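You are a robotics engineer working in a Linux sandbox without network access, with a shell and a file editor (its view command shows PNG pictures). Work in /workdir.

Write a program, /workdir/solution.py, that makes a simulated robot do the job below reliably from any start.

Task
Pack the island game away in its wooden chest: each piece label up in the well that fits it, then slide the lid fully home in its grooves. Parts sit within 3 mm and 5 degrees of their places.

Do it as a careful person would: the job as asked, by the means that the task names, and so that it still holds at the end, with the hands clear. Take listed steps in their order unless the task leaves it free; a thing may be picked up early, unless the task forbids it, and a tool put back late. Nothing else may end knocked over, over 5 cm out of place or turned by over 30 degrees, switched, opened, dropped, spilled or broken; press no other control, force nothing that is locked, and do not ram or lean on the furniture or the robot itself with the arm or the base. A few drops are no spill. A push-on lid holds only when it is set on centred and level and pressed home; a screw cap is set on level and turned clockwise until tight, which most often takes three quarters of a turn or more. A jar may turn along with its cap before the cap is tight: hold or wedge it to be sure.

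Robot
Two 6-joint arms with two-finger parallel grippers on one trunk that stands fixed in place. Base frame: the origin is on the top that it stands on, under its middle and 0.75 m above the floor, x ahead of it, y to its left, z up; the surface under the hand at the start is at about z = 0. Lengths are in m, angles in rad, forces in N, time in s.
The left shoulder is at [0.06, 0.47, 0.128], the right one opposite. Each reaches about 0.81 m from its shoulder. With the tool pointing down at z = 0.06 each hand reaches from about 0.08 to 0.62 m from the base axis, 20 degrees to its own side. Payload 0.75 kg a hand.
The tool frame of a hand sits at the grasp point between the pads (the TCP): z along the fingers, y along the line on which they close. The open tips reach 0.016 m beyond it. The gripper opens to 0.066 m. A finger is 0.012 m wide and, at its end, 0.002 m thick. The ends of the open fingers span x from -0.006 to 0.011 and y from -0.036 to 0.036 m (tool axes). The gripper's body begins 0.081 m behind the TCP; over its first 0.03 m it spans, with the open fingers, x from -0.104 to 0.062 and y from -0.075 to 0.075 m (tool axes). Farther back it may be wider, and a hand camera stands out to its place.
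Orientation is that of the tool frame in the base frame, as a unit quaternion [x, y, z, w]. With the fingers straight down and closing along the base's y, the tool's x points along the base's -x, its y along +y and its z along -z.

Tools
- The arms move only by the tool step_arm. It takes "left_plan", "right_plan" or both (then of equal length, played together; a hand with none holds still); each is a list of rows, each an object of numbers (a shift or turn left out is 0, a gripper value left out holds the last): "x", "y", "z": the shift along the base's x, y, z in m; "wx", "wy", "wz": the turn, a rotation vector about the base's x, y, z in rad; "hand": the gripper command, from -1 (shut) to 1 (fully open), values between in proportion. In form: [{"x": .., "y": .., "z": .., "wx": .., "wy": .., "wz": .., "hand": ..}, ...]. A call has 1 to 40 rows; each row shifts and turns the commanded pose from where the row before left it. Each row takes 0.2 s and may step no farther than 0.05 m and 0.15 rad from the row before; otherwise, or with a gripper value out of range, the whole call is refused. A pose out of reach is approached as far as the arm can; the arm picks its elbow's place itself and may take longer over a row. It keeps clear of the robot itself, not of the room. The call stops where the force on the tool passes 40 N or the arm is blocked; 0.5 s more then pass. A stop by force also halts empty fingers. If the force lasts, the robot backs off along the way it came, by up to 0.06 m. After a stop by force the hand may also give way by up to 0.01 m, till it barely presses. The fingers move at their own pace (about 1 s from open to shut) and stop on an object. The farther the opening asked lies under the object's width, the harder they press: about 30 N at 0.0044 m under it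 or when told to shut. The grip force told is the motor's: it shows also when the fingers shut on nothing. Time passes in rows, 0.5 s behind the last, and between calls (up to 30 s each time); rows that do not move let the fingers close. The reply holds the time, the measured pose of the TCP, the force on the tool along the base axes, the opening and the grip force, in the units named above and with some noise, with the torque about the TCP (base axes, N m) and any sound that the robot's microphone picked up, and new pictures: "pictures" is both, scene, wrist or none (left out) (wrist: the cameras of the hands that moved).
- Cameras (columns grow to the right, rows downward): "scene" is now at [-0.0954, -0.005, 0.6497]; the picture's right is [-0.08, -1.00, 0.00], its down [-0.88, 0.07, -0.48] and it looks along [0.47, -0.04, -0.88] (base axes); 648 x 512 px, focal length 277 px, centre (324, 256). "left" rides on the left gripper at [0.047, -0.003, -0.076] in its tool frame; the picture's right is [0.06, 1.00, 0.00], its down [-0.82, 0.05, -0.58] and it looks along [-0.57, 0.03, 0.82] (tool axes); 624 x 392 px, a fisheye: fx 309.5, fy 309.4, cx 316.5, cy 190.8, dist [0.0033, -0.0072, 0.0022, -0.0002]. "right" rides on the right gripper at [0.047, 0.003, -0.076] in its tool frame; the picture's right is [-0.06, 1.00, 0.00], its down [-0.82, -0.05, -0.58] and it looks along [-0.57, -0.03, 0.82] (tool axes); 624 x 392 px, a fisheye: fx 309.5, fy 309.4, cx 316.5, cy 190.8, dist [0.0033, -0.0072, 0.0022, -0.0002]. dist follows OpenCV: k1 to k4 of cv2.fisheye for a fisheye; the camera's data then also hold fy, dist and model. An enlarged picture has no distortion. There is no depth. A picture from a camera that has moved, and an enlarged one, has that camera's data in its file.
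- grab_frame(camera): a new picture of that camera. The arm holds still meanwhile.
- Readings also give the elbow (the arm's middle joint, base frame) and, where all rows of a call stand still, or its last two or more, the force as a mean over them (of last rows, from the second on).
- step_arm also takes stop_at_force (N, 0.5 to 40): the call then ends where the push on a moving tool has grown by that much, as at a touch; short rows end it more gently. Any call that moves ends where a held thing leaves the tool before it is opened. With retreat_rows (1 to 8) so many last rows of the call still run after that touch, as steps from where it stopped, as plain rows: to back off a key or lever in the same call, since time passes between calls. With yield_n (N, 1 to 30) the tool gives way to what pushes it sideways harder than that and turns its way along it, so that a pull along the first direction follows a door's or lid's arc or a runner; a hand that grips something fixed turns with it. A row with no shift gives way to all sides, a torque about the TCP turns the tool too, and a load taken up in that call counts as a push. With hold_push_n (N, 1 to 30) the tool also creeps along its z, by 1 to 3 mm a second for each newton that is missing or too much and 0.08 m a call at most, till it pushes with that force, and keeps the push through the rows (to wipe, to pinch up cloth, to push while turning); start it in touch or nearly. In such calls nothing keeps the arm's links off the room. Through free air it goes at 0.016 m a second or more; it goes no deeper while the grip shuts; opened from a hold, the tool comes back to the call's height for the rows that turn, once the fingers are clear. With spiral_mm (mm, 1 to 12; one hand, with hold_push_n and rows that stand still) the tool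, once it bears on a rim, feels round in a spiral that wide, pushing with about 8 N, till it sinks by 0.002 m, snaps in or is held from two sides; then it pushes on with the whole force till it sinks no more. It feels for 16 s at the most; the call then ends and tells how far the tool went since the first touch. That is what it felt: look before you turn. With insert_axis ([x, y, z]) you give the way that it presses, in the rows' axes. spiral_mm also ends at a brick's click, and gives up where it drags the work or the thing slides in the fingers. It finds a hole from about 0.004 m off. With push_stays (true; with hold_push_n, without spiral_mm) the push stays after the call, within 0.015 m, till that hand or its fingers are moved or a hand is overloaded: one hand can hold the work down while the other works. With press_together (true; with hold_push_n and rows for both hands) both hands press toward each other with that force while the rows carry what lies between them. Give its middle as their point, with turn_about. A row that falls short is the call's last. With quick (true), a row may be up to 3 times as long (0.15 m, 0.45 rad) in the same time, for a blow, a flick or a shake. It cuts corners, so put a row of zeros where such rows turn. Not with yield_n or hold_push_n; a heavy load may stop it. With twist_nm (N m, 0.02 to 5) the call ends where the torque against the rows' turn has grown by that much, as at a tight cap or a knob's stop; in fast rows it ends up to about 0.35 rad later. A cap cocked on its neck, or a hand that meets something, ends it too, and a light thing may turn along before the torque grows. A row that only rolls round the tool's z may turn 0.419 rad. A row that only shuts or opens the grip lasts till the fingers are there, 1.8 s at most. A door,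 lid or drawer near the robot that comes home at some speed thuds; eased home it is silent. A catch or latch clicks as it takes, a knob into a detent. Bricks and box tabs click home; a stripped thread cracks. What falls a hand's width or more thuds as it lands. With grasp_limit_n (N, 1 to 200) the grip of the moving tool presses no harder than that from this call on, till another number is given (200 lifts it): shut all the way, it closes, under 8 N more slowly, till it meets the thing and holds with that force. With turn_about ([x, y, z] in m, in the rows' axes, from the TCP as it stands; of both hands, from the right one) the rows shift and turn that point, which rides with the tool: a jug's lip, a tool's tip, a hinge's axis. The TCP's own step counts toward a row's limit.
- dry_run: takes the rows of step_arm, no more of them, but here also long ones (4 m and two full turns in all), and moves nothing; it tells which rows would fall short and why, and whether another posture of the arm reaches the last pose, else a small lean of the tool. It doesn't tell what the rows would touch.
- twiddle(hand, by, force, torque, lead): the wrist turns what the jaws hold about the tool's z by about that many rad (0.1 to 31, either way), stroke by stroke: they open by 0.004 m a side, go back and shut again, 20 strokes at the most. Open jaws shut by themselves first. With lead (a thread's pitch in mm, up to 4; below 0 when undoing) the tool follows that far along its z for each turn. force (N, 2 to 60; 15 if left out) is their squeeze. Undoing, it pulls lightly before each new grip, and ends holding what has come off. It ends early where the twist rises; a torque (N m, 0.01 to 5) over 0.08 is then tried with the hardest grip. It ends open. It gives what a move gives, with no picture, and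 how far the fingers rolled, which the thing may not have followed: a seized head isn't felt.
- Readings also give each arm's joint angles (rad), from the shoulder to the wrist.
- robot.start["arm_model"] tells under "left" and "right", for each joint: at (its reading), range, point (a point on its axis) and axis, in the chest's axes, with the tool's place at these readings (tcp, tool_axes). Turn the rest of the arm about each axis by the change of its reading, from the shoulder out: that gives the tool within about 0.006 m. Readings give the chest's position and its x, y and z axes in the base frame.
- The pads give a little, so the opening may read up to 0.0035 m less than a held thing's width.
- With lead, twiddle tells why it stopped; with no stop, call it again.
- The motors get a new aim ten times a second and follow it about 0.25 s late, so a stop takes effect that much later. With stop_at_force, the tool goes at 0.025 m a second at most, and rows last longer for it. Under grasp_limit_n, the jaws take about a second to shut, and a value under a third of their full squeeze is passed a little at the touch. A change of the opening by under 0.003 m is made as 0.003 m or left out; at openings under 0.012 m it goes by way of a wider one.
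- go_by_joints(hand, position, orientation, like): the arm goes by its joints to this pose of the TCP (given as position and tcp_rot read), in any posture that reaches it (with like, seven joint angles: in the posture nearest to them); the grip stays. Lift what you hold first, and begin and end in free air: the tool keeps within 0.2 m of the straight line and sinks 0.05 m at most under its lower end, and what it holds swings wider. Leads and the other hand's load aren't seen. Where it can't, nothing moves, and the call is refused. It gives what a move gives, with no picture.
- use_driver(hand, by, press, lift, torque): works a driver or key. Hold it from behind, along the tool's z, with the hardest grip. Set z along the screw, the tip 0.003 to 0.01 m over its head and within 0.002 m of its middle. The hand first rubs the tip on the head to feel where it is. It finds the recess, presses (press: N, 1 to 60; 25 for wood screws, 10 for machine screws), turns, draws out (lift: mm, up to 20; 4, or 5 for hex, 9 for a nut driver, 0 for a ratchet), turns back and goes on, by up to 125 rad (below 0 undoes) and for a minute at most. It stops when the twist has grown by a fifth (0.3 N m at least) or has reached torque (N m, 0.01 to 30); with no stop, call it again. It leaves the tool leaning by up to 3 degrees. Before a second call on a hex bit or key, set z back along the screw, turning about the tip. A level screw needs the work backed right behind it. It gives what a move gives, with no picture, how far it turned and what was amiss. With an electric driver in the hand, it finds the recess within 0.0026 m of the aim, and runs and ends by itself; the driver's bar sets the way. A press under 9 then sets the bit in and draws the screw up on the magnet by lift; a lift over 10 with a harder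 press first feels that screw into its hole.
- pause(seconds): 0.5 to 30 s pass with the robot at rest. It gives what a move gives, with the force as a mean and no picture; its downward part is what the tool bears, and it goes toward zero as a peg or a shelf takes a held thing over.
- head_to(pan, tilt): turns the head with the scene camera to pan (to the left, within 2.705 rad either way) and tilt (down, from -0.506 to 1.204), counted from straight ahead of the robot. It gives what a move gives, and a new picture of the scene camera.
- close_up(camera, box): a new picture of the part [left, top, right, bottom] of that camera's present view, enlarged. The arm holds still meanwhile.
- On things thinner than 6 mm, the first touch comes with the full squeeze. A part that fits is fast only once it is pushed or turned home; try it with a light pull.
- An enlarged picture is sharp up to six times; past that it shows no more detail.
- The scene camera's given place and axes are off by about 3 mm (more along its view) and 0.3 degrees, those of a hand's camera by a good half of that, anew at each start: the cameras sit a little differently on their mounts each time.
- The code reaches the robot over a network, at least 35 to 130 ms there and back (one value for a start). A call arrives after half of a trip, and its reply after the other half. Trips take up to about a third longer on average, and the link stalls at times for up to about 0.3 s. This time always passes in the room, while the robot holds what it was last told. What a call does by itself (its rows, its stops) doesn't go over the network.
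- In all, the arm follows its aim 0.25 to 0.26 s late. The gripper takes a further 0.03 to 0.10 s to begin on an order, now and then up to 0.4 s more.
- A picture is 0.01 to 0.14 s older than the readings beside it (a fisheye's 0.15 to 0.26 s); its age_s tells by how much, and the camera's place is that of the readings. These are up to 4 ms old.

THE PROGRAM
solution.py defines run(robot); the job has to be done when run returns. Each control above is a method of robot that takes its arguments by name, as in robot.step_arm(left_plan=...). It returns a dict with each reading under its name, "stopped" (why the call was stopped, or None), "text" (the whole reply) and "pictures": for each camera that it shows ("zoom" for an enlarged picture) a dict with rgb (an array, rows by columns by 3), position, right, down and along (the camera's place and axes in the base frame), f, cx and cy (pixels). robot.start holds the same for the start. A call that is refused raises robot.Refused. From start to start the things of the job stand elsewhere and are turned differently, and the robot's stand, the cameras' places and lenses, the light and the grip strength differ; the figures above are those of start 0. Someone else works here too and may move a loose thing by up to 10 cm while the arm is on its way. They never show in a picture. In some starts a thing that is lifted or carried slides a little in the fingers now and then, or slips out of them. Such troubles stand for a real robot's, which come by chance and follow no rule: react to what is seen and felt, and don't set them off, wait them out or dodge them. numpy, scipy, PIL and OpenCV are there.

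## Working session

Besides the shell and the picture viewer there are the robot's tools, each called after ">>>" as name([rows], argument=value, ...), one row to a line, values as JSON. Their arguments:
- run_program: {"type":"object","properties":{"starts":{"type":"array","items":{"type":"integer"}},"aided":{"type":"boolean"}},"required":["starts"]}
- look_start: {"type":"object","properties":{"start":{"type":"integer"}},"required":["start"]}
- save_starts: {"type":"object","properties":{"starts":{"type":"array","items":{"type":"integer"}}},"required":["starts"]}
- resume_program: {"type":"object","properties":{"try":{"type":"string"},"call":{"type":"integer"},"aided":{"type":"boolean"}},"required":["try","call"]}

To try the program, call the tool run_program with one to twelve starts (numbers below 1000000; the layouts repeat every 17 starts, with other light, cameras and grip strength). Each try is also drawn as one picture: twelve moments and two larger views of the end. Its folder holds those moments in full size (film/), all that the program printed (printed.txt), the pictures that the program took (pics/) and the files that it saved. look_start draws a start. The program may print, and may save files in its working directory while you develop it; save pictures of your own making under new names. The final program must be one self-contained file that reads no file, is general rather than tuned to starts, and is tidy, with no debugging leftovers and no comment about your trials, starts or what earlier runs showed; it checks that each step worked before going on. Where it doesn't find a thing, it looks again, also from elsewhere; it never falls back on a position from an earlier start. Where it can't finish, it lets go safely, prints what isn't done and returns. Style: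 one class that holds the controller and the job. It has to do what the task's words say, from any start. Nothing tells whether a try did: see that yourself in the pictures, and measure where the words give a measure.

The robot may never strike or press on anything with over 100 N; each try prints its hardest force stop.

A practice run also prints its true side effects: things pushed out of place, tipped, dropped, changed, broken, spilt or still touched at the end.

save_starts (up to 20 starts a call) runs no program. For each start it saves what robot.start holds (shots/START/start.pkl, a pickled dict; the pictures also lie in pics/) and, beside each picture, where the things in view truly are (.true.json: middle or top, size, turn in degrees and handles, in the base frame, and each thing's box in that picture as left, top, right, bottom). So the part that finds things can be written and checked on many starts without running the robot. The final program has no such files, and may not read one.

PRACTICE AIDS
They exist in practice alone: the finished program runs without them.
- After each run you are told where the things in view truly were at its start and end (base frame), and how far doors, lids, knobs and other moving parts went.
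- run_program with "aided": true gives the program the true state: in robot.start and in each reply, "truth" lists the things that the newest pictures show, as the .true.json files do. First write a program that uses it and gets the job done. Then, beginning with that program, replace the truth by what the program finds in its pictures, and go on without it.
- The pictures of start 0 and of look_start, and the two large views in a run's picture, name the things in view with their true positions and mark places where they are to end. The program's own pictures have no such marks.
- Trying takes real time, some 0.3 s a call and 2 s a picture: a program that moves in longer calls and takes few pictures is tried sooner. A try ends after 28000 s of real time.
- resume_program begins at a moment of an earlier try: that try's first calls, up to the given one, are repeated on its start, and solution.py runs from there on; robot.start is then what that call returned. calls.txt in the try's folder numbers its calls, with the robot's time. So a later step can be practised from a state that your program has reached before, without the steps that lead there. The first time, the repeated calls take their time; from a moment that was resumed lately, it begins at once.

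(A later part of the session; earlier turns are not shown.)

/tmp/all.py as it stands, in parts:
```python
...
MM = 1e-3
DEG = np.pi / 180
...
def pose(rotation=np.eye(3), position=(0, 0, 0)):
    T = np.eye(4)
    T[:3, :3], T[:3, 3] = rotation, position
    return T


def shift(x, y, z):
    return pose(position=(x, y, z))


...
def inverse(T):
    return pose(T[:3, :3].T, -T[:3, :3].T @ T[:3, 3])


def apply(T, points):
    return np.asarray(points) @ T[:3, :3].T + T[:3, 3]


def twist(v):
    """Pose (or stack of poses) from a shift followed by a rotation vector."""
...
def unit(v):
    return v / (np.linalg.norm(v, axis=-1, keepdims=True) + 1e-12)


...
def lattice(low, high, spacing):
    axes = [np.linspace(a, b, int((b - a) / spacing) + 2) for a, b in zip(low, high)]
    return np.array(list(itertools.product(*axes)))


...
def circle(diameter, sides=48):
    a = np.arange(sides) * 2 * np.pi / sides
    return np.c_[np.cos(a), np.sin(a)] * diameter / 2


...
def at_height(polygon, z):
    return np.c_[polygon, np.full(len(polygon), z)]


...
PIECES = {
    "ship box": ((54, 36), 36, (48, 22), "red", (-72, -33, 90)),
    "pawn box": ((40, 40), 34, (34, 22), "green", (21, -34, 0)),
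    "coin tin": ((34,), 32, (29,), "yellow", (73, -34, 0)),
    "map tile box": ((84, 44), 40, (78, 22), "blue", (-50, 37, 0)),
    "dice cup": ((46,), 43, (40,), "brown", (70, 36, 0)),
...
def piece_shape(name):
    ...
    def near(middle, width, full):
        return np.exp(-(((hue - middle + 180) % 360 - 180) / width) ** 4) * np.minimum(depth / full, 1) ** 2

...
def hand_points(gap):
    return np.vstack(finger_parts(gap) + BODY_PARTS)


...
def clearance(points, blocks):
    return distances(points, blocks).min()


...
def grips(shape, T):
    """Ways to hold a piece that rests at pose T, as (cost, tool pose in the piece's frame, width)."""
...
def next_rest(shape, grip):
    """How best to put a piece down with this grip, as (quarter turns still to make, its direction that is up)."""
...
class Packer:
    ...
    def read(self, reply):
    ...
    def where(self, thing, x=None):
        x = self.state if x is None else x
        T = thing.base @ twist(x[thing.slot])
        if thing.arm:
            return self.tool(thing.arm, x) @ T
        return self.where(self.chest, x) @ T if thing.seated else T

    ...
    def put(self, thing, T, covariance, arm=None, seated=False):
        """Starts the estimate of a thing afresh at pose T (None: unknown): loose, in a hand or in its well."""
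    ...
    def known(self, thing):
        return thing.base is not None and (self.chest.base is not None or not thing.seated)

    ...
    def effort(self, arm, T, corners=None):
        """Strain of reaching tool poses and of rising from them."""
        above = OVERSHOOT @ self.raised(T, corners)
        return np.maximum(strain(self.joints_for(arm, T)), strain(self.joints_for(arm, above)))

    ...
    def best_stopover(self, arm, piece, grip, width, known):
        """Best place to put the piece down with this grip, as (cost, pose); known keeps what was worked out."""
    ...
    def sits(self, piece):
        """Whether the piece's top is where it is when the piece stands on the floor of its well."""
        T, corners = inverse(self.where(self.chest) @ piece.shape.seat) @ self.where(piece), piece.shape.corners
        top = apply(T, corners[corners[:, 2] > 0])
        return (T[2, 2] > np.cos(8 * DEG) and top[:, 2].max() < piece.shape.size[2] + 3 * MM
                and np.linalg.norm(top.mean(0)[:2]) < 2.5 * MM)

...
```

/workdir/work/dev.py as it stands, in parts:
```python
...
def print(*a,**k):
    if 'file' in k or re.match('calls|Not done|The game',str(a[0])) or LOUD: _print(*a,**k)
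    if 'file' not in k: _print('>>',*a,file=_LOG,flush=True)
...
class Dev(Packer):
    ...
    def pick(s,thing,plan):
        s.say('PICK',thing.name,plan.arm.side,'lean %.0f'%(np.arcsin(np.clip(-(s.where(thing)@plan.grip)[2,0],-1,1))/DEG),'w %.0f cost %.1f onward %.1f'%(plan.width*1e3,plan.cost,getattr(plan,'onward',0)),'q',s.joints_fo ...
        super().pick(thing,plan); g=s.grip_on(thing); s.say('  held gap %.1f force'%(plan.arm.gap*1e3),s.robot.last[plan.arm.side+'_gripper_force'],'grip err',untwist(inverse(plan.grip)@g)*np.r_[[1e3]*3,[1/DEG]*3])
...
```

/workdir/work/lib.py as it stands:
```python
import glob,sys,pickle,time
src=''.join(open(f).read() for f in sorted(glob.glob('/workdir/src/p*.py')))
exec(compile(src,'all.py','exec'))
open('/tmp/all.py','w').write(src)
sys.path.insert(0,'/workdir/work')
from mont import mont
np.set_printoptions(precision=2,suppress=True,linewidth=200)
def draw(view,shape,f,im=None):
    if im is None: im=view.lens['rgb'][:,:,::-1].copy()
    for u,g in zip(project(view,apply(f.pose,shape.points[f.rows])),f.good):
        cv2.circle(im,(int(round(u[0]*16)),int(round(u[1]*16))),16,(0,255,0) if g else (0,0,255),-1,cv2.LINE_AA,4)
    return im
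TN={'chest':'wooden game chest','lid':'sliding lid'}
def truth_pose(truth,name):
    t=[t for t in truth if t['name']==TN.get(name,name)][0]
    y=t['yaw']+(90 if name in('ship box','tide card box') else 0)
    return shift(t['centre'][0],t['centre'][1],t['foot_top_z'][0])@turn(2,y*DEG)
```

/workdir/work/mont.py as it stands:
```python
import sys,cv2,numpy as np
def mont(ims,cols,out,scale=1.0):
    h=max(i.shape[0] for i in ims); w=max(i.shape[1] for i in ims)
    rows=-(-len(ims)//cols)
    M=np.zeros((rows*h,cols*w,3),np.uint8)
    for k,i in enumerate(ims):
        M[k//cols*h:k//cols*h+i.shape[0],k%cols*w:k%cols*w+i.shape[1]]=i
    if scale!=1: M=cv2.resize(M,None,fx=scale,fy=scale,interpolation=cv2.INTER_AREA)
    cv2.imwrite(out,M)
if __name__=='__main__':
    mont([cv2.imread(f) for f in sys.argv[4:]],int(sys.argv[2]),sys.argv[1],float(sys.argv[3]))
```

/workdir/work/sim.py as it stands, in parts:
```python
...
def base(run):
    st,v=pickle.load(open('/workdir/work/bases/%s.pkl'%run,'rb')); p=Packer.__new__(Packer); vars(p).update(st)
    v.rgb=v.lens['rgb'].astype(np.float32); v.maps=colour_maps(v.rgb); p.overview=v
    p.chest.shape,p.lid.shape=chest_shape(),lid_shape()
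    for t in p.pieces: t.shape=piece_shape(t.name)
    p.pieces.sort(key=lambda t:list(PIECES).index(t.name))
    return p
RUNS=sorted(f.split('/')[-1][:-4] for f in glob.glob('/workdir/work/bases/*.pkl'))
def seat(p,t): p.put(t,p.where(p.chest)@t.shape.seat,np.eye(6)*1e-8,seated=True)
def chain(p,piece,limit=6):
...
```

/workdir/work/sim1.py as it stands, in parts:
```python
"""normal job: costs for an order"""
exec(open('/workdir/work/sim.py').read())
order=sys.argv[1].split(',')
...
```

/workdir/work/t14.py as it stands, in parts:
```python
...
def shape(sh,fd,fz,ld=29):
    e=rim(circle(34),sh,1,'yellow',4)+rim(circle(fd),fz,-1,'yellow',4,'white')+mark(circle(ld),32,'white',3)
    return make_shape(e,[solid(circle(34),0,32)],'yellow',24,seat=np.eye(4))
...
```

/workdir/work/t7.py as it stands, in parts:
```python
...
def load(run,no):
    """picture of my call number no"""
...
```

```bash
cd /workdir && cat > work/drop.py <<'EOF'
"""penalty-contact drop of a piece into the chest (chest frame) -> rest poses"""
exec(open('/workdir/work/lib.py').read())
H=1e-3; LO=np.array([-0.135,-0.105,-0.005]); N=(271,211,96)
G=[(LO[i]+H*np.arange(N[i])).astype(np.float32).reshape([-1 if j==i else 1 for j in range(3)]) for i in range(3)]
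def prism_sdf(size,c,z0,z1,ang=0):
    x,y=G[0]-c[0]*MM,G[1]-c[1]*MM
    if ang: x,y=y,x
    if len(size)==1: d=np.hypot(x,y)-size[0]/2*MM
    else:
        a,b=abs(x)-size[0]/2*MM,abs(y)-size[1]/2*MM; d=np.hypot(np.maximum(a,0),np.maximum(b,0))+np.minimum(np.maximum(a,b),0)
    h=abs(G[2]-(z0+z1)/2*MM)-(z1-z0)/2*MM
    return (np.hypot(np.maximum(d,0),np.maximum(h,0))+np.minimum(np.maximum(d,h),0)).astype(np.float32)
def world(seated):
    d=prism_sdf((226,166),(0,0),-50,20)
    for o,h,_,_,(x,y,a) in PIECES.values(): d=np.maximum(d,-prism_sdf(np.add(o,1.6),(x,y),6,90,a))
    for s,c,t in (((226,8),(0,79),64),((226,8),(0,-79),64),((8,166),(-109,0),64),((8,166),(109,0),52.6)): d=np.minimum(d,prism_sdf(s,c,-50,t))
    for n in seated:
        o,h,_,_,(x,y,a)=PIECES[n]; d=np.minimum(d,prism_sdf(o,(x,y),0,6+h,a))
    return d,unit(np.stack(np.gradient(d),-1)).astype(np.float32)
def surface(name):
    o,h=PIECES[name][:2]
    if len(o)==2:
        P=lattice((-o[0]/2,-o[1]/2,-h/2),(o[0]/2,o[1]/2,h/2),2.0); on=(abs(abs(P)-(o[0]/2,o[1]/2,h/2))<1e-6).sum(1); I=np.array([o[1]**2+h*h,o[0]**2+h*h,o[0]**2+o[1]**2])/12
        return P[on>=1]*MM,I*MM**2
    r=o[0]/2; P=[at_height(circle(o[0],48),z) for z in np.linspace(-h/2,h/2,int(h/2)+1)]+[at_height(circle(2*q,int(3*q)+3),z) for z in(-h/2,h/2) for q in np.arange(1,r,2.5)]
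    return np.vstack(P)*MM,np.array([r*r/4+h*h/12]*2+[r*r/2])*MM**2
def drop(W,name,T,mu):
    d,g=W; P,I=surface(name); h=PIECES[name][1]*MM; p=apply(T,(0,0,h/2)); R=T[:3,:3].copy(); v=np.zeros(3); w=np.zeros(3); dt=4e-4; A=np.zeros_like(P); k=6e4; calm=0
    for it in range(4000):
        if it%8==0:
            X=P@R.T+p; i=np.clip(np.round((X-LO)/H).astype(int),0,np.array(N)-1); near=np.flatnonzero(d[i[:,0],i[:,1],i[:,2]]<0.001+np.linalg.norm(v)*8*dt+0.03*np.linalg.norm(w)*8*dt)
        r=P[near]@R.T; X=r+p; i=np.clip(np.round((X-LO)/H).astype(int),0,np.array(N)-1); n=g[i[:,0],i[:,1],i[:,2]]
        pen=-(d[i[:,0],i[:,1],i[:,2]]+((X-LO-i*H)*n).sum(1)); c=pen>0; F=np.array([0,0,-9.81]); M=np.zeros(3); A[near[~c]]=0
        if c.any():
            r,n,pen,j=r[c],n[c],pen[c],near[c]; u=v+r@np.array([[0,w[2],-w[1]],[-w[2],0,w[0]],[w[1],-w[0],0]]); un=(u*n).sum(1); ut=u-un[:,None]*n
            Nn=np.maximum(k*pen-300*un,0); a=A[j]+ut*dt; a-=n*(a*n).sum(1)[:,None]; ft=-k*a-150*ut; s=np.minimum(1,mu*Nn/(np.linalg.norm(ft,axis=1)+1e-9)); A[j]=a*s[:,None]
            f=(Nn[:,None]*n+ft*s[:,None])/len(j)**0.85; F+=f.sum(0); C=r.T@f; M=np.array([C[1,2]-C[2,1],C[2,0]-C[0,2],C[0,1]-C[1,0]])
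        v=v+F*dt; w=(w+R@((R.T@M)/I)*dt)*(1-2*dt); p=p+v*dt; R=cv2.Rodrigues(w*dt)[0]@R
        calm=calm+1 if np.linalg.norm(v)<0.004 and np.linalg.norm(w)<0.2 else 0
        if calm>120 or p[2]<0 or (abs(p[:2])>(0.125,0.095)).any(): break
    return pose(R,p)@shift(0,0,-h/2)
if __name__=='__main__':
    order=[[n for n in PIECES if n.startswith(a)][0] for a in sys.argv[1].split(',')]; rng=np.random.default_rng(0); out=[]
    for k,name in enumerate(order):
        W=world(order[:k]); sh=piece_shape(name); t0=time.time(); tl=[]
        for _ in range(int(sys.argv[2])):
            s=rng.choice([0.004,0.009,0.03]); T=sh.seat@shift(*rng.normal(size=2)*s,rng.uniform(0.05,0.08))@twist(np.r_[0,0,0,rng.normal(size=3)*(4,4,300*s)*DEG])
            T=drop(W,name,T,rng.uniform(0.4,0.9)); out.append((name,order[:k],T)); tl.append(int(np.arccos(T[2,2])/DEG))
        print(name,sorted(tl),'%.0fs'%(time.time()-t0),flush=True)
    pickle.dump(out,open(sys.argv[3],'wb'))
EOF
export OMP_NUM_THREADS=1; time ( python3 work/drop.py ship,pawn,coin,map,dice,tide,sand 40 /workdir/work/dropsA.pkl > /tmp/a.txt 2>&1 & python3 work/drop.py tide,map,ship,pawn,coin,dice,sand 40 /workdir/work/dropsB.pkl > /tmp/b.txt 2>&1; wait); cat /tmp/a.txt; echo; cat /tmp/b.txt
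```

```text
ship box [0, 0, 0, 0, 0, 0, 2, 15, 15, 20, 23, 24, 25, 28, 28, 28, 29, 31, 31, 31, 32, 32, 33, 33, 35, 36, 44, 44, 53, 58, 64, 66, 67, 80, 88, 89, 89, 90, 90, 141] 9s
pawn box [0, 0, 0, 18, 20, 20, 21, 21, 21, 21, 22, 22, 22, 24, 24, 26, 26, 29, 30, 31, 31, 31, 31, 32, 33, 33, 33, 33, 35, 37, 37, 37, 40, 41, 44, 112, 156, 179, 179, 179] 8s
coin tin [0, 0, 0, 0, 23, 24, 29, 30, 30, 31, 31, 32, 32, 33, 35, 37, 38, 39, 39, 43, 43, 43, 43, 44, 44, 45, 48, 49, 49, 49, 49, 49, 53, 55, 58, 63, 64, 68, 90, 100] 4s
map tile box [0, 0, 0, 0, 0, 0, 0, 0, 1, 1, 9, 9, 9, 10, 10, 11, 13, 13, 16, 18, 18, 19, 19, 19, 20, 21, 21, 22, 22, 22, 22, 23, 23, 24, 24, 26, 46, 68, 73, 89] 8s
dice cup [0, 3, 10, 23, 24, 27, 30, 30, 31, 32, 32, 33, 33, 33, 33, 34, 36, 37, 37, 37, 40, 41, 41, 48, 48, 53, 55, 55, 63, 64, 64, 70, 77, 79, 89, 89, 91, 109, 112, 112] 7s
tide card box [0, 0, 0, 1, 12, 13, 14, 15, 24, 28, 35, 37, 37, 38, 39, 39, 40, 41, 42, 43, 44, 44, 44, 44, 46, 46, 48, 49, 51, 54, 59, 65, 76, 85, 89, 89, 89, 90, 107, 179] 6s
sand timer [0, 0, 0, 0, 0, 0, 0, 0, 0, 15, 24, 24, 33, 34, 35, 38, 41, 42, 48, 58, 71, 73, 79, 83, 89, 89, 89, 89, 89, 89, 89, 89, 89, 89, 89, 90, 90, 90, 90, 90] 10s

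tide card box [0, 0, 0, 0, 0, 0, 0, 0, 0, 0, 0, 0, 13, 20, 23, 23, 28, 57, 62, 89, 89, 89, 89, 89, 89, 89, 89, 90, 90, 90, 90, 90, 90, 90, 90, 90, 90, 90, 112, 141] 9s
map tile box [0, 0, 0, 1, 2, 4, 9, 10, 11, 14, 16, 17, 18, 19, 19, 19, 19, 20, 20, 20, 20, 21, 21, 21, 21, 21, 21, 22, 22, 22, 22, 24, 46, 49, 60, 61, 74, 89, 90, 102] 9s
ship box [0, 0, 5, 14, 15, 15, 15, 15, 15, 16, 17, 19, 21, 24, 25, 25, 25, 25, 25, 25, 25, 26, 26, 27, 29, 29, 29, 30, 30, 32, 32, 38, 39, 47, 60, 64, 89, 119, 144, 146] 5s
pawn box [0, 0, 0, 0, 0, 7, 10, 17, 20, 21, 21, 21, 21, 21, 22, 23, 23, 24, 24, 24, 25, 25, 25, 28, 28, 29, 30, 30, 31, 34, 35, 35, 39, 40, 43, 90, 97, 135, 138, 179] 7s
coin tin [0, 0, 3, 3, 14, 19, 28, 34, 34, 34, 36, 38, 38, 38, 38, 38, 39, 42, 43, 44, 44, 44, 44, 44, 44, 45, 46, 47, 50, 57, 62, 71, 71, 74, 89, 113, 121, 126, 130, 179] 6s
dice cup [0, 0, 0, 6, 27, 29, 30, 30, 31, 31, 32, 33, 34, 35, 37, 38, 40, 41, 41, 45, 54, 54, 55, 56, 57, 61, 67, 68, 68, 70, 70, 70, 75, 90, 100, 103, 104, 106, 114, 138] 10s
sand timer [0, 0, 0, 0, 0, 0, 0, 0, 0, 15, 24, 24, 33, 34, 35, 38, 41, 42, 48, 58, 71, 73, 79, 83, 89, 89, 89, 89, 89, 89, 89, 89, 89, 89, 89, 90, 90, 90, 90, 90] 8s
real	1m1.490s
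user	1m39.780s
sys	0m3.650s
```

```bash
cd /workdir && cat > work/sim2.py <<'EOF'
"""coverage on dropped poses: sim2.py file first step"""
exec(open('/workdir/work/sim.py').read())
cases=pickle.load(open(sys.argv[1],'rb')); stats={}; rng=np.random.default_rng(1); only=sys.argv[4:] 
for k,(name,seated,T) in list(enumerate(cases))[int(sys.argv[2])::int(sys.argv[3])]:
    if only and str(k) not in only: continue
    p=base(RUNS[k%len(RUNS)]); piece=[t for t in p.pieces if t.name==name][0]
    for t in p.pieces:
        if t.name in seated: seat(p,t)
    p.put(piece,p.where(p.chest)@T,np.eye(6)*1e-8); m=apply(T,piece.shape.middle)
    if p.sits(piece): r='sits'
    elif m[2]<0.01 or (abs(m[:2])>(0.113,0.083)).any(): continue
    else:
        t0=time.time(); ok,out=chain(p,piece,5); cost=float(out[0].split()[4].split('+')[0]) if out[0]!='NONE' else 99
        r='none' if cost==99 else 'stuck' if not ok else 'tight' if cost>22 else 'ok'
        if r!='ok' or len(out)>3 or only: print(k,name[:4],r,'mid',(m*1e3).round(),'up',T[2,:3].round(2),'axis',T[:3,2].round(2),' | '.join(out),'%.0fs'%(time.time()-t0),flush=True)
    stats.setdefault(name,{}).setdefault(r,0); stats[name][r]+=1
for n in stats: print(n,stats[n])
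EOF
export OMP_NUM_THREADS=1; time ( timeout 570 python3 work/sim2.py work/dropsA.pkl 0 2 > /tmp/a.txt 2>&1 & timeout 570 python3 work/sim2.py work/dropsB.pkl 0 2 > /tmp/b.txt 2>&1; wait); cut -c1-260 /tmp/a.txt; echo; cut -c1-260 /tmp/b.txt
```

```text
10 ship none mid [-76. -37.  38.] up [ 0.25 -0.65  0.72] axis [-0.69 -0.12  0.72] NONE 0s
46 pawn ok mid [ 19. -24.  37.] up [-0.01 -0.01 -1.  ] axis [-0.01  0.02 -1.  ] r w40 l-39 r1 3.2+21.3 ->(471,-61) | r w34 l10 r0 0.6+21.2 ->(149,-182) | l w40 l50 r-0 4.2+3.6 ->(149,61) | r w40 l-0 r0 0.4+0.1 seat0 3s
122 map  none mid [-51.  39.  37.] up [ 0.1  -0.37  0.92] axis [-0.12  0.36  0.92] NONE 0s
132 map  stuck mid [-51.  33.  38.] up [ 0.1  -0.92  0.37] axis [0.09 0.93 0.37] r w40 l31 r-22 3.0+21.2 ->(149,-303) | r w44 l-0 r0 0.4+21.2 ->(149,-303) | r w44 l-0 r0 0.4+21.2 ->(149,-303) | r w44 l-0 r0 0.4+21.2 ->(149,-303) | r w44 l-0 r0 0.4+21.2 ->(149,
140 map  none mid [-51.  33.  33.] up [-0.   -0.39  0.92] axis [-0.    0.39  0.92] NONE 0s
146 map  tight mid [-41.  47.  40.] up [0.01 0.01 1.  ] axis [-0.01 -0.01  1.  ] r w44 l0 r1 37.1+0.4 seat2 0s
150 map  none mid [-49.  39.  32.] up [ 0.   -0.34  0.94] axis [-0.01  0.34  0.94] NONE 0s
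154 map  none mid [-50.  40.  32.] up [-0.   -0.32  0.95] axis [-0.    0.32  0.95] NONE 0s
156 map  none mid [-50.  36.  33.] up [ 0.   -0.39  0.92] axis [0.02 0.39 0.92] NONE 0s
200 tide tight mid [-28. -20.  30.] up [ 0. -1.  0.] axis [-0.99  0.11  0.  ] l w44 l0 r0 46.6+41.2 ->(100,206) | l w62 l-40 r0 12.5+3.4 ->(149,-230) | r w21 l-0 r0 0.2+0.1 seat0 1s
212 tide tight mid [-15. -29.  38.] up [0.19 0.64 0.74] axis [ 0.63 -0.23  0.74] r w21 l3 r40 54.6+3.3 ->(174,-279) | r w21 l-0 r0 0.2+0.1 seat0 0s
214 tide tight mid [-42. -28.  43.] up [-0.5  -0.6   0.62] axis [-0.47  0.62  0.62] l w21 l-15 r-37 43.3+0.1 seat0 0s
216 tide tight mid [-36. -26.  38.] up [ 0.2  -0.63  0.75] axis [-0.62 -0.23  0.75] l w21 l-4 r39 48.2+0.2 seat0 0s
220 tide tight mid [-34. -32.  32.] up [ 0.  -0.6  0.8] axis [-0.6 -0.   0.8] l w62 l-17 r-0 33.0+1.6 seat6 0s
224 tide tight mid [-34. -31.  32.] up [ 0.  -0.6  0.8] axis [-0.6 -0.   0.8] r w62 l3 r-0 25.8+3.3 ->(149,182) | l w21 l-0 r0 0.2+0.1 seat0 1s
232 tide none mid [-32. -32.  38.] up [ 0.16 -0.68  0.71] axis [-0.69 -0.12  0.71] NONE 0s
234 tide tight mid [-26. -23.  40.] up [-0.05  0.91  0.42] axis [0.88 0.23 0.42] r w62 l-15 r-3 43.9+3.5 ->(149,85) | l w21 l-0 r0 0.2+0.1 seat0 1s
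240 sand none mid [38. 50. 33.] up [-0.78 -0.61  0.11] axis [0.54 0.83 0.11] NONE 0s
248 sand tight mid [ 8. 19. 32.] up [0.32 0.95 0.01] axis [-0.51 -0.86  0.01] r w24 l-40 r0 57.0+9.3 ->(322,206) | l w24 l20 r-0 0.7+0.0 seat0 5s
250 sand tight mid [ 9. 13. 32.] up [0.9  0.43 0.  ] axis [ 0.03 -1.    0.  ] l w24 l30 r-0 49.3+21.0 ->(100,-182) | r w24 l-40 r-0 3.5+3.4 ->(495,-158) | r w24 l-0 r0 0.3+0.0 seat0 3s
258 sand none mid [38. 13. 32.] up [-0.74  0.68  0.  ] axis [ 0.48 -0.88  0.  ] NONE 0s
260 sand none mid [27. 58. 32.] up [-0.22 -0.98  0.  ] axis [ 1.   -0.09  0.  ] NONE 0s
270 sand none mid [ 6. 26. 32.] up [-0.99  0.13 -0.  ] axis [ 0.07 -1.   -0.  ] NONE 0s
272 sand tight mid [36. 15. 32.] up [-0.95  0.3   0.  ] axis [ 0.36 -0.93  0.  ] r w24 l-40 r-0 55.4+3.4 ->(100,61) | r w24 l-0 r0 0.3+0.0 seat0 3s
278 sand none mid [33. 22. 32.] up [-0.25  0.97  0.01] axis [ 0.67 -0.74  0.01] NONE 0s
ship box {'ok': 18, 'none': 1}
pawn box {'ok': 20}
coin tin {'ok': 19}
map tile box {'ok': 11, 'none': 5, 'sits': 1, 'stuck': 1, 'tight': 1}
dice cup {'ok': 18}
tide card box {'tight': 7, 'ok': 11, 'none': 1, 'sits': 1}
sand timer {'none': 5, 'ok': 12, 'tight': 3}

2 tide ok mid [-69. -39.  39.] up [-0.18 -0.6  -0.78] axis [-0.6   0.18 -0.78] r w21 l26 r-37 2.2+41.0 ->(100,-182) | l w21 l40 r0 2.0+21.0 ->(322,158) | l w21 l-40 r0 4.1+3.4 ->(100,-230) | r w21 l-0 r0 0.2+0.1 seat0 3s
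48 map  none mid [-52.  39.  39.] up [ 0.17 -0.35  0.92] axis [-0.16  0.35  0.92] NONE 0s
50 map  none mid [-49.  41.  39.] up [-0.15 -0.29  0.95] axis [0.15 0.29 0.95] NONE 0s
54 map  none mid [-57.  29.  43.] up [-0.19  0.73  0.65] axis [ 0.15 -0.74  0.65] NONE 0s
56 map  none mid [-50.  37.  32.] up [ 0.   -0.36  0.93] axis [0.   0.36 0.93] NONE 0s
66 map  none mid [-50.  41.  33.] up [-0.   -0.29  0.96] axis [0.   0.29 0.96] NONE 0s
70 map  none mid [-52.  40.  39.] up [-0.17 -0.32  0.93] axis [0.17 0.32 0.93] NONE 0s
82 ship none mid [-69. -34.  36.] up [ 0.22 -0.84  0.49] axis [-0.86  0.11  0.49] NONE 0s
90 ship tight mid [-74. -34.  30.] up [-0.   -0.43  0.9 ] axis [-0.43  0.    0.9 ] l w54 l-15 r0 32.7+1.6 seat4 0s
96 ship none mid [-71. -34.  37.] up [0.27 0.46 0.84] axis [ 0.47 -0.26  0.84] NONE 0s
100 ship none mid [-77. -33.  37.] up [ 0.2  -0.27  0.94] axis [-0.26 -0.2   0.94] NONE 0s
104 ship none mid [-72. -34.  37.] up [ 0.27 -0.46  0.84] axis [-0.47 -0.25  0.84] NONE 0s
108 ship tight mid [-72. -33.  30.] up [-0.   -0.44  0.9 ] axis [-0.44  0.    0.9 ] l w54 l-6 r0 24.6+2.3 seat7 0s
116 ship none mid [-67. -35.  37.] up [ 0.27  0.52 -0.81] axis [ 0.57  0.14 -0.81] NONE 0s
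126 pawn tight mid [ 20. -35.  36.] up [0.39 0.33 0.86] axis [-0.31 -0.4   0.86] r w40 l19 r-23 43.3+0.0 seat0 0s
146 pawn none mid [ 22. -29.  37.] up [0.46 0.46 0.76] axis [-0.39 -0.52  0.76] NONE 0s
164 coin ok mid [ 72. -38.  30.] up [ 0.05 -0.8  -0.6 ] axis [ 0.19  0.78 -0.6 ] r w34 l3 r-0 3.8+21.2 ->(446,-61) | r w34 l10 r0 0.7+21.1 ->(100,-206) | r w34 l-40 r0 3.2+3.5 ->(495,-158) | r w34 l-0 r0 0.4+0.0 seat0 4s
240 sand none mid [38. 50. 33.] up [-0.78 -0.61  0.11] axis [0.54 0.83 0.11] NONE 0s
248 sand tight mid [ 8. 19. 32.] up [0.32 0.95 0.01] axis [-0.51 -0.86  0.01] r w24 l-40 r0 57.0+9.3 ->(322,206) | l w24 l20 r-0 0.7+0.0 seat0 5s
250 sand tight mid [ 9. 13. 32.] up [0.9  0.43 0.  ] axis [ 0.03 -1.    0.  ] l w24 l30 r-0 49.3+21.0 ->(100,-182) | r w24 l-40 r-0 3.5+3.4 ->(495,-158) | r w24 l-0 r0 0.3+0.0 seat0 3s
258 sand none mid [38. 13. 32.] up [-0.74  0.68  0.  ] axis [ 0.48 -0.88  0.  ] NONE 0s
260 sand none mid [27. 58. 32.] up [-0.22 -0.98  0.  ] axis [ 1.   -0.09  0.  ] NONE 0s
270 sand none mid [ 6. 26. 32.] up [-0.99  0.13 -0.  ] axis [ 0.07 -1.   -0.  ] NONE 0s
272 sand tight mid [36. 15. 32.] up [-0.95  0.3   0.  ] axis [ 0.36 -0.93  0.  ] r w24 l-40 r-0 55.4+3.4 ->(100,61) | r w24 l-0 r0 0.3+0.0 seat0 3s
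278 sand none mid [33. 22. 32.] up [-0.25  0.97  0.01] axis [ 0.67 -0.74  0.01] NONE 0s
tide card box {'ok': 20}
map tile box {'ok': 14, 'none': 6}
ship box {'ok': 12, 'none': 5, 'tight': 2}
pawn box {'ok': 17, 'sits': 1, 'tight': 1, 'none': 1}
coin tin {'ok': 17}
dice cup {'ok': 19}
sand timer {'none': 5, 'ok': 12, 'tight': 3}
real	4m2.801s
user	7m13.166s
sys	0m0.626s
```

```bash
cd /workdir && cat > /tmp/d1.py <<'EOF'
exec(open('/workdir/work/sim.py').read())
cases=pickle.load(open('/workdir/work/dropsA.pkl','rb')); k=132
name,seated,T=cases[k]; p=base(RUNS[k%len(RUNS)]); piece=[t for t in p.pieces if t.name==name][0]
for t in p.pieces:
    if t.name in seated: seat(p,t)
p.put(piece,p.where(p.chest)@T,np.eye(6)*1e-8)
print(chain(p,piece,2)); T=p.where(piece); print(T.round(3))
blocks=p.blocks(piece); known={}
for arm in p.arms:
    for cost,grip,width in grips(piece.shape,T):
        e=p.effort(arm,T@grip,apply(inverse(grip),piece.shape.corners)); tr,up=next_rest(piece.shape,grip)
        if e<np.inf and tr==0:
            room=clearance(apply(T@grip,hand_points(width+0.006)),blocks)
            c,_=p.best_stopover(arm,piece,grip,width,known)
            poses,onward=known[tuple(up)]; ef=p.effort(arm,poses@grip,apply(inverse(grip),piece.shape.corners))
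            print(arm.side,'w%.0f'%(width*1e3),'lean %.0f'%(np.arcsin(-(T@grip)[2,0])/DEG),'cost %.1f e %.1f room %.1f'%(cost,e,room*1e3),'stop',c,'reach',np.isfinite(ef).sum(),np.isfinite(ef+onward).sum(),'of',len(poses),'low %.1f'%(apply(poses[0]@grip,hand_points(width+0.012))[:,2].min()*1e3))
EOF
python3 /tmp/d1.py
```

```text
(False, ['r w40 l31 r-22 3.0+21.2 ->(149,-303)', 'r w44 l-0 r0 0.4+21.2 ->(149,-303)', 'LOOP'])
[[ 0.   -0.87 -0.5   0.16]
 [ 0.    0.5  -0.87 -0.29]
 [ 1.    0.    0.    0.04]
 [ 0.    0.    0.    1.  ]]
right w44 lean 40 cost 2.2 e 0.0 room -1.0 stop inf reach 355 344 of 996 low -5.6
right w44 lean 40 cost 6.2 e 0.0 room -4.2 stop inf reach 360 349 of 996 low -2.4
```

```bash
cd /workdir && grep -n "grips(\|next_rest\|seat_costs\|\.turns\|plan\.\(width\|gap\|grip\)" src/p5*.py | cut -c1-170; git status 2>/dev/null | head -1; cp -r src /tmp/src_019b
```

```text
13:def grips(shape, T):
18:        axes = [S[:3, 1] for S in shape.turns]
35:def next_rest(shape, grip):
444:        seats = piece.shape.seat @ np.array(piece.shape.turns)
456:    def seat_costs(self, arm, piece, options):
483:        options = [option for option in grips(piece.shape, rest) if option[0] < (1.1 if up[2] > 0.9 else 4)]
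485:            for (cost, grip, _), seating in zip(options, self.seat_costs(arm, piece, options)):
486:                onward = min(seating, 6 + 10 * next_rest(piece.shape, grip)[0])
492:        turns, up = next_rest(piece.shape, grip)
509:        options, corners = grips(piece.shape, T), apply(T, piece.shape.corners)
511:            for (cost, grip, width), onward in zip(options, self.seat_costs(arm, piece, options)):
522:                                        turns=next_rest(piece.shape, grip)[0]))
525:            for plan in sorted(plans, key=lambda plan: plan.cost + 10 * plan.turns)[:24]:
527:                    plan.onward = 3 + self.best_stopover(plan.arm, piece, plan.grip, plan.width, known)[0]
554:        return backed_off(self.where(thing) @ plan.grip, apply(self.where(thing), thing.shape.corners))
558:        self.locate(self.travel(arm, self.before_grip(thing, plan), gap=plan.gap, look=True), thing)
563:            centred = abs(error[:3] @ tool[:3, 1]) < (plan.gap - plan.width) / 6
567:        self.go(arm, self.where(thing) @ plan.grip, step=0.008)
568:        if difference(self.where(thing) @ plan.grip, self.tool(arm))[2] < -1.5 * MM:
569:            self.go(arm, self.where(thing) @ plan.grip)
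571:        if not -6 * MM < arm.gap - plan.width < 5 * MM:
572:            self.send(arm, [], gap=plan.gap)
580:        thing.last, arm.span, arm.troubles = self.where(thing), plan.width, 0
582:        T[1, 3] -= (T @ plan.grip)[1, 3]
707:        seats = self.where(self.chest) @ piece.shape.seat @ np.array(piece.shape.turns)
```

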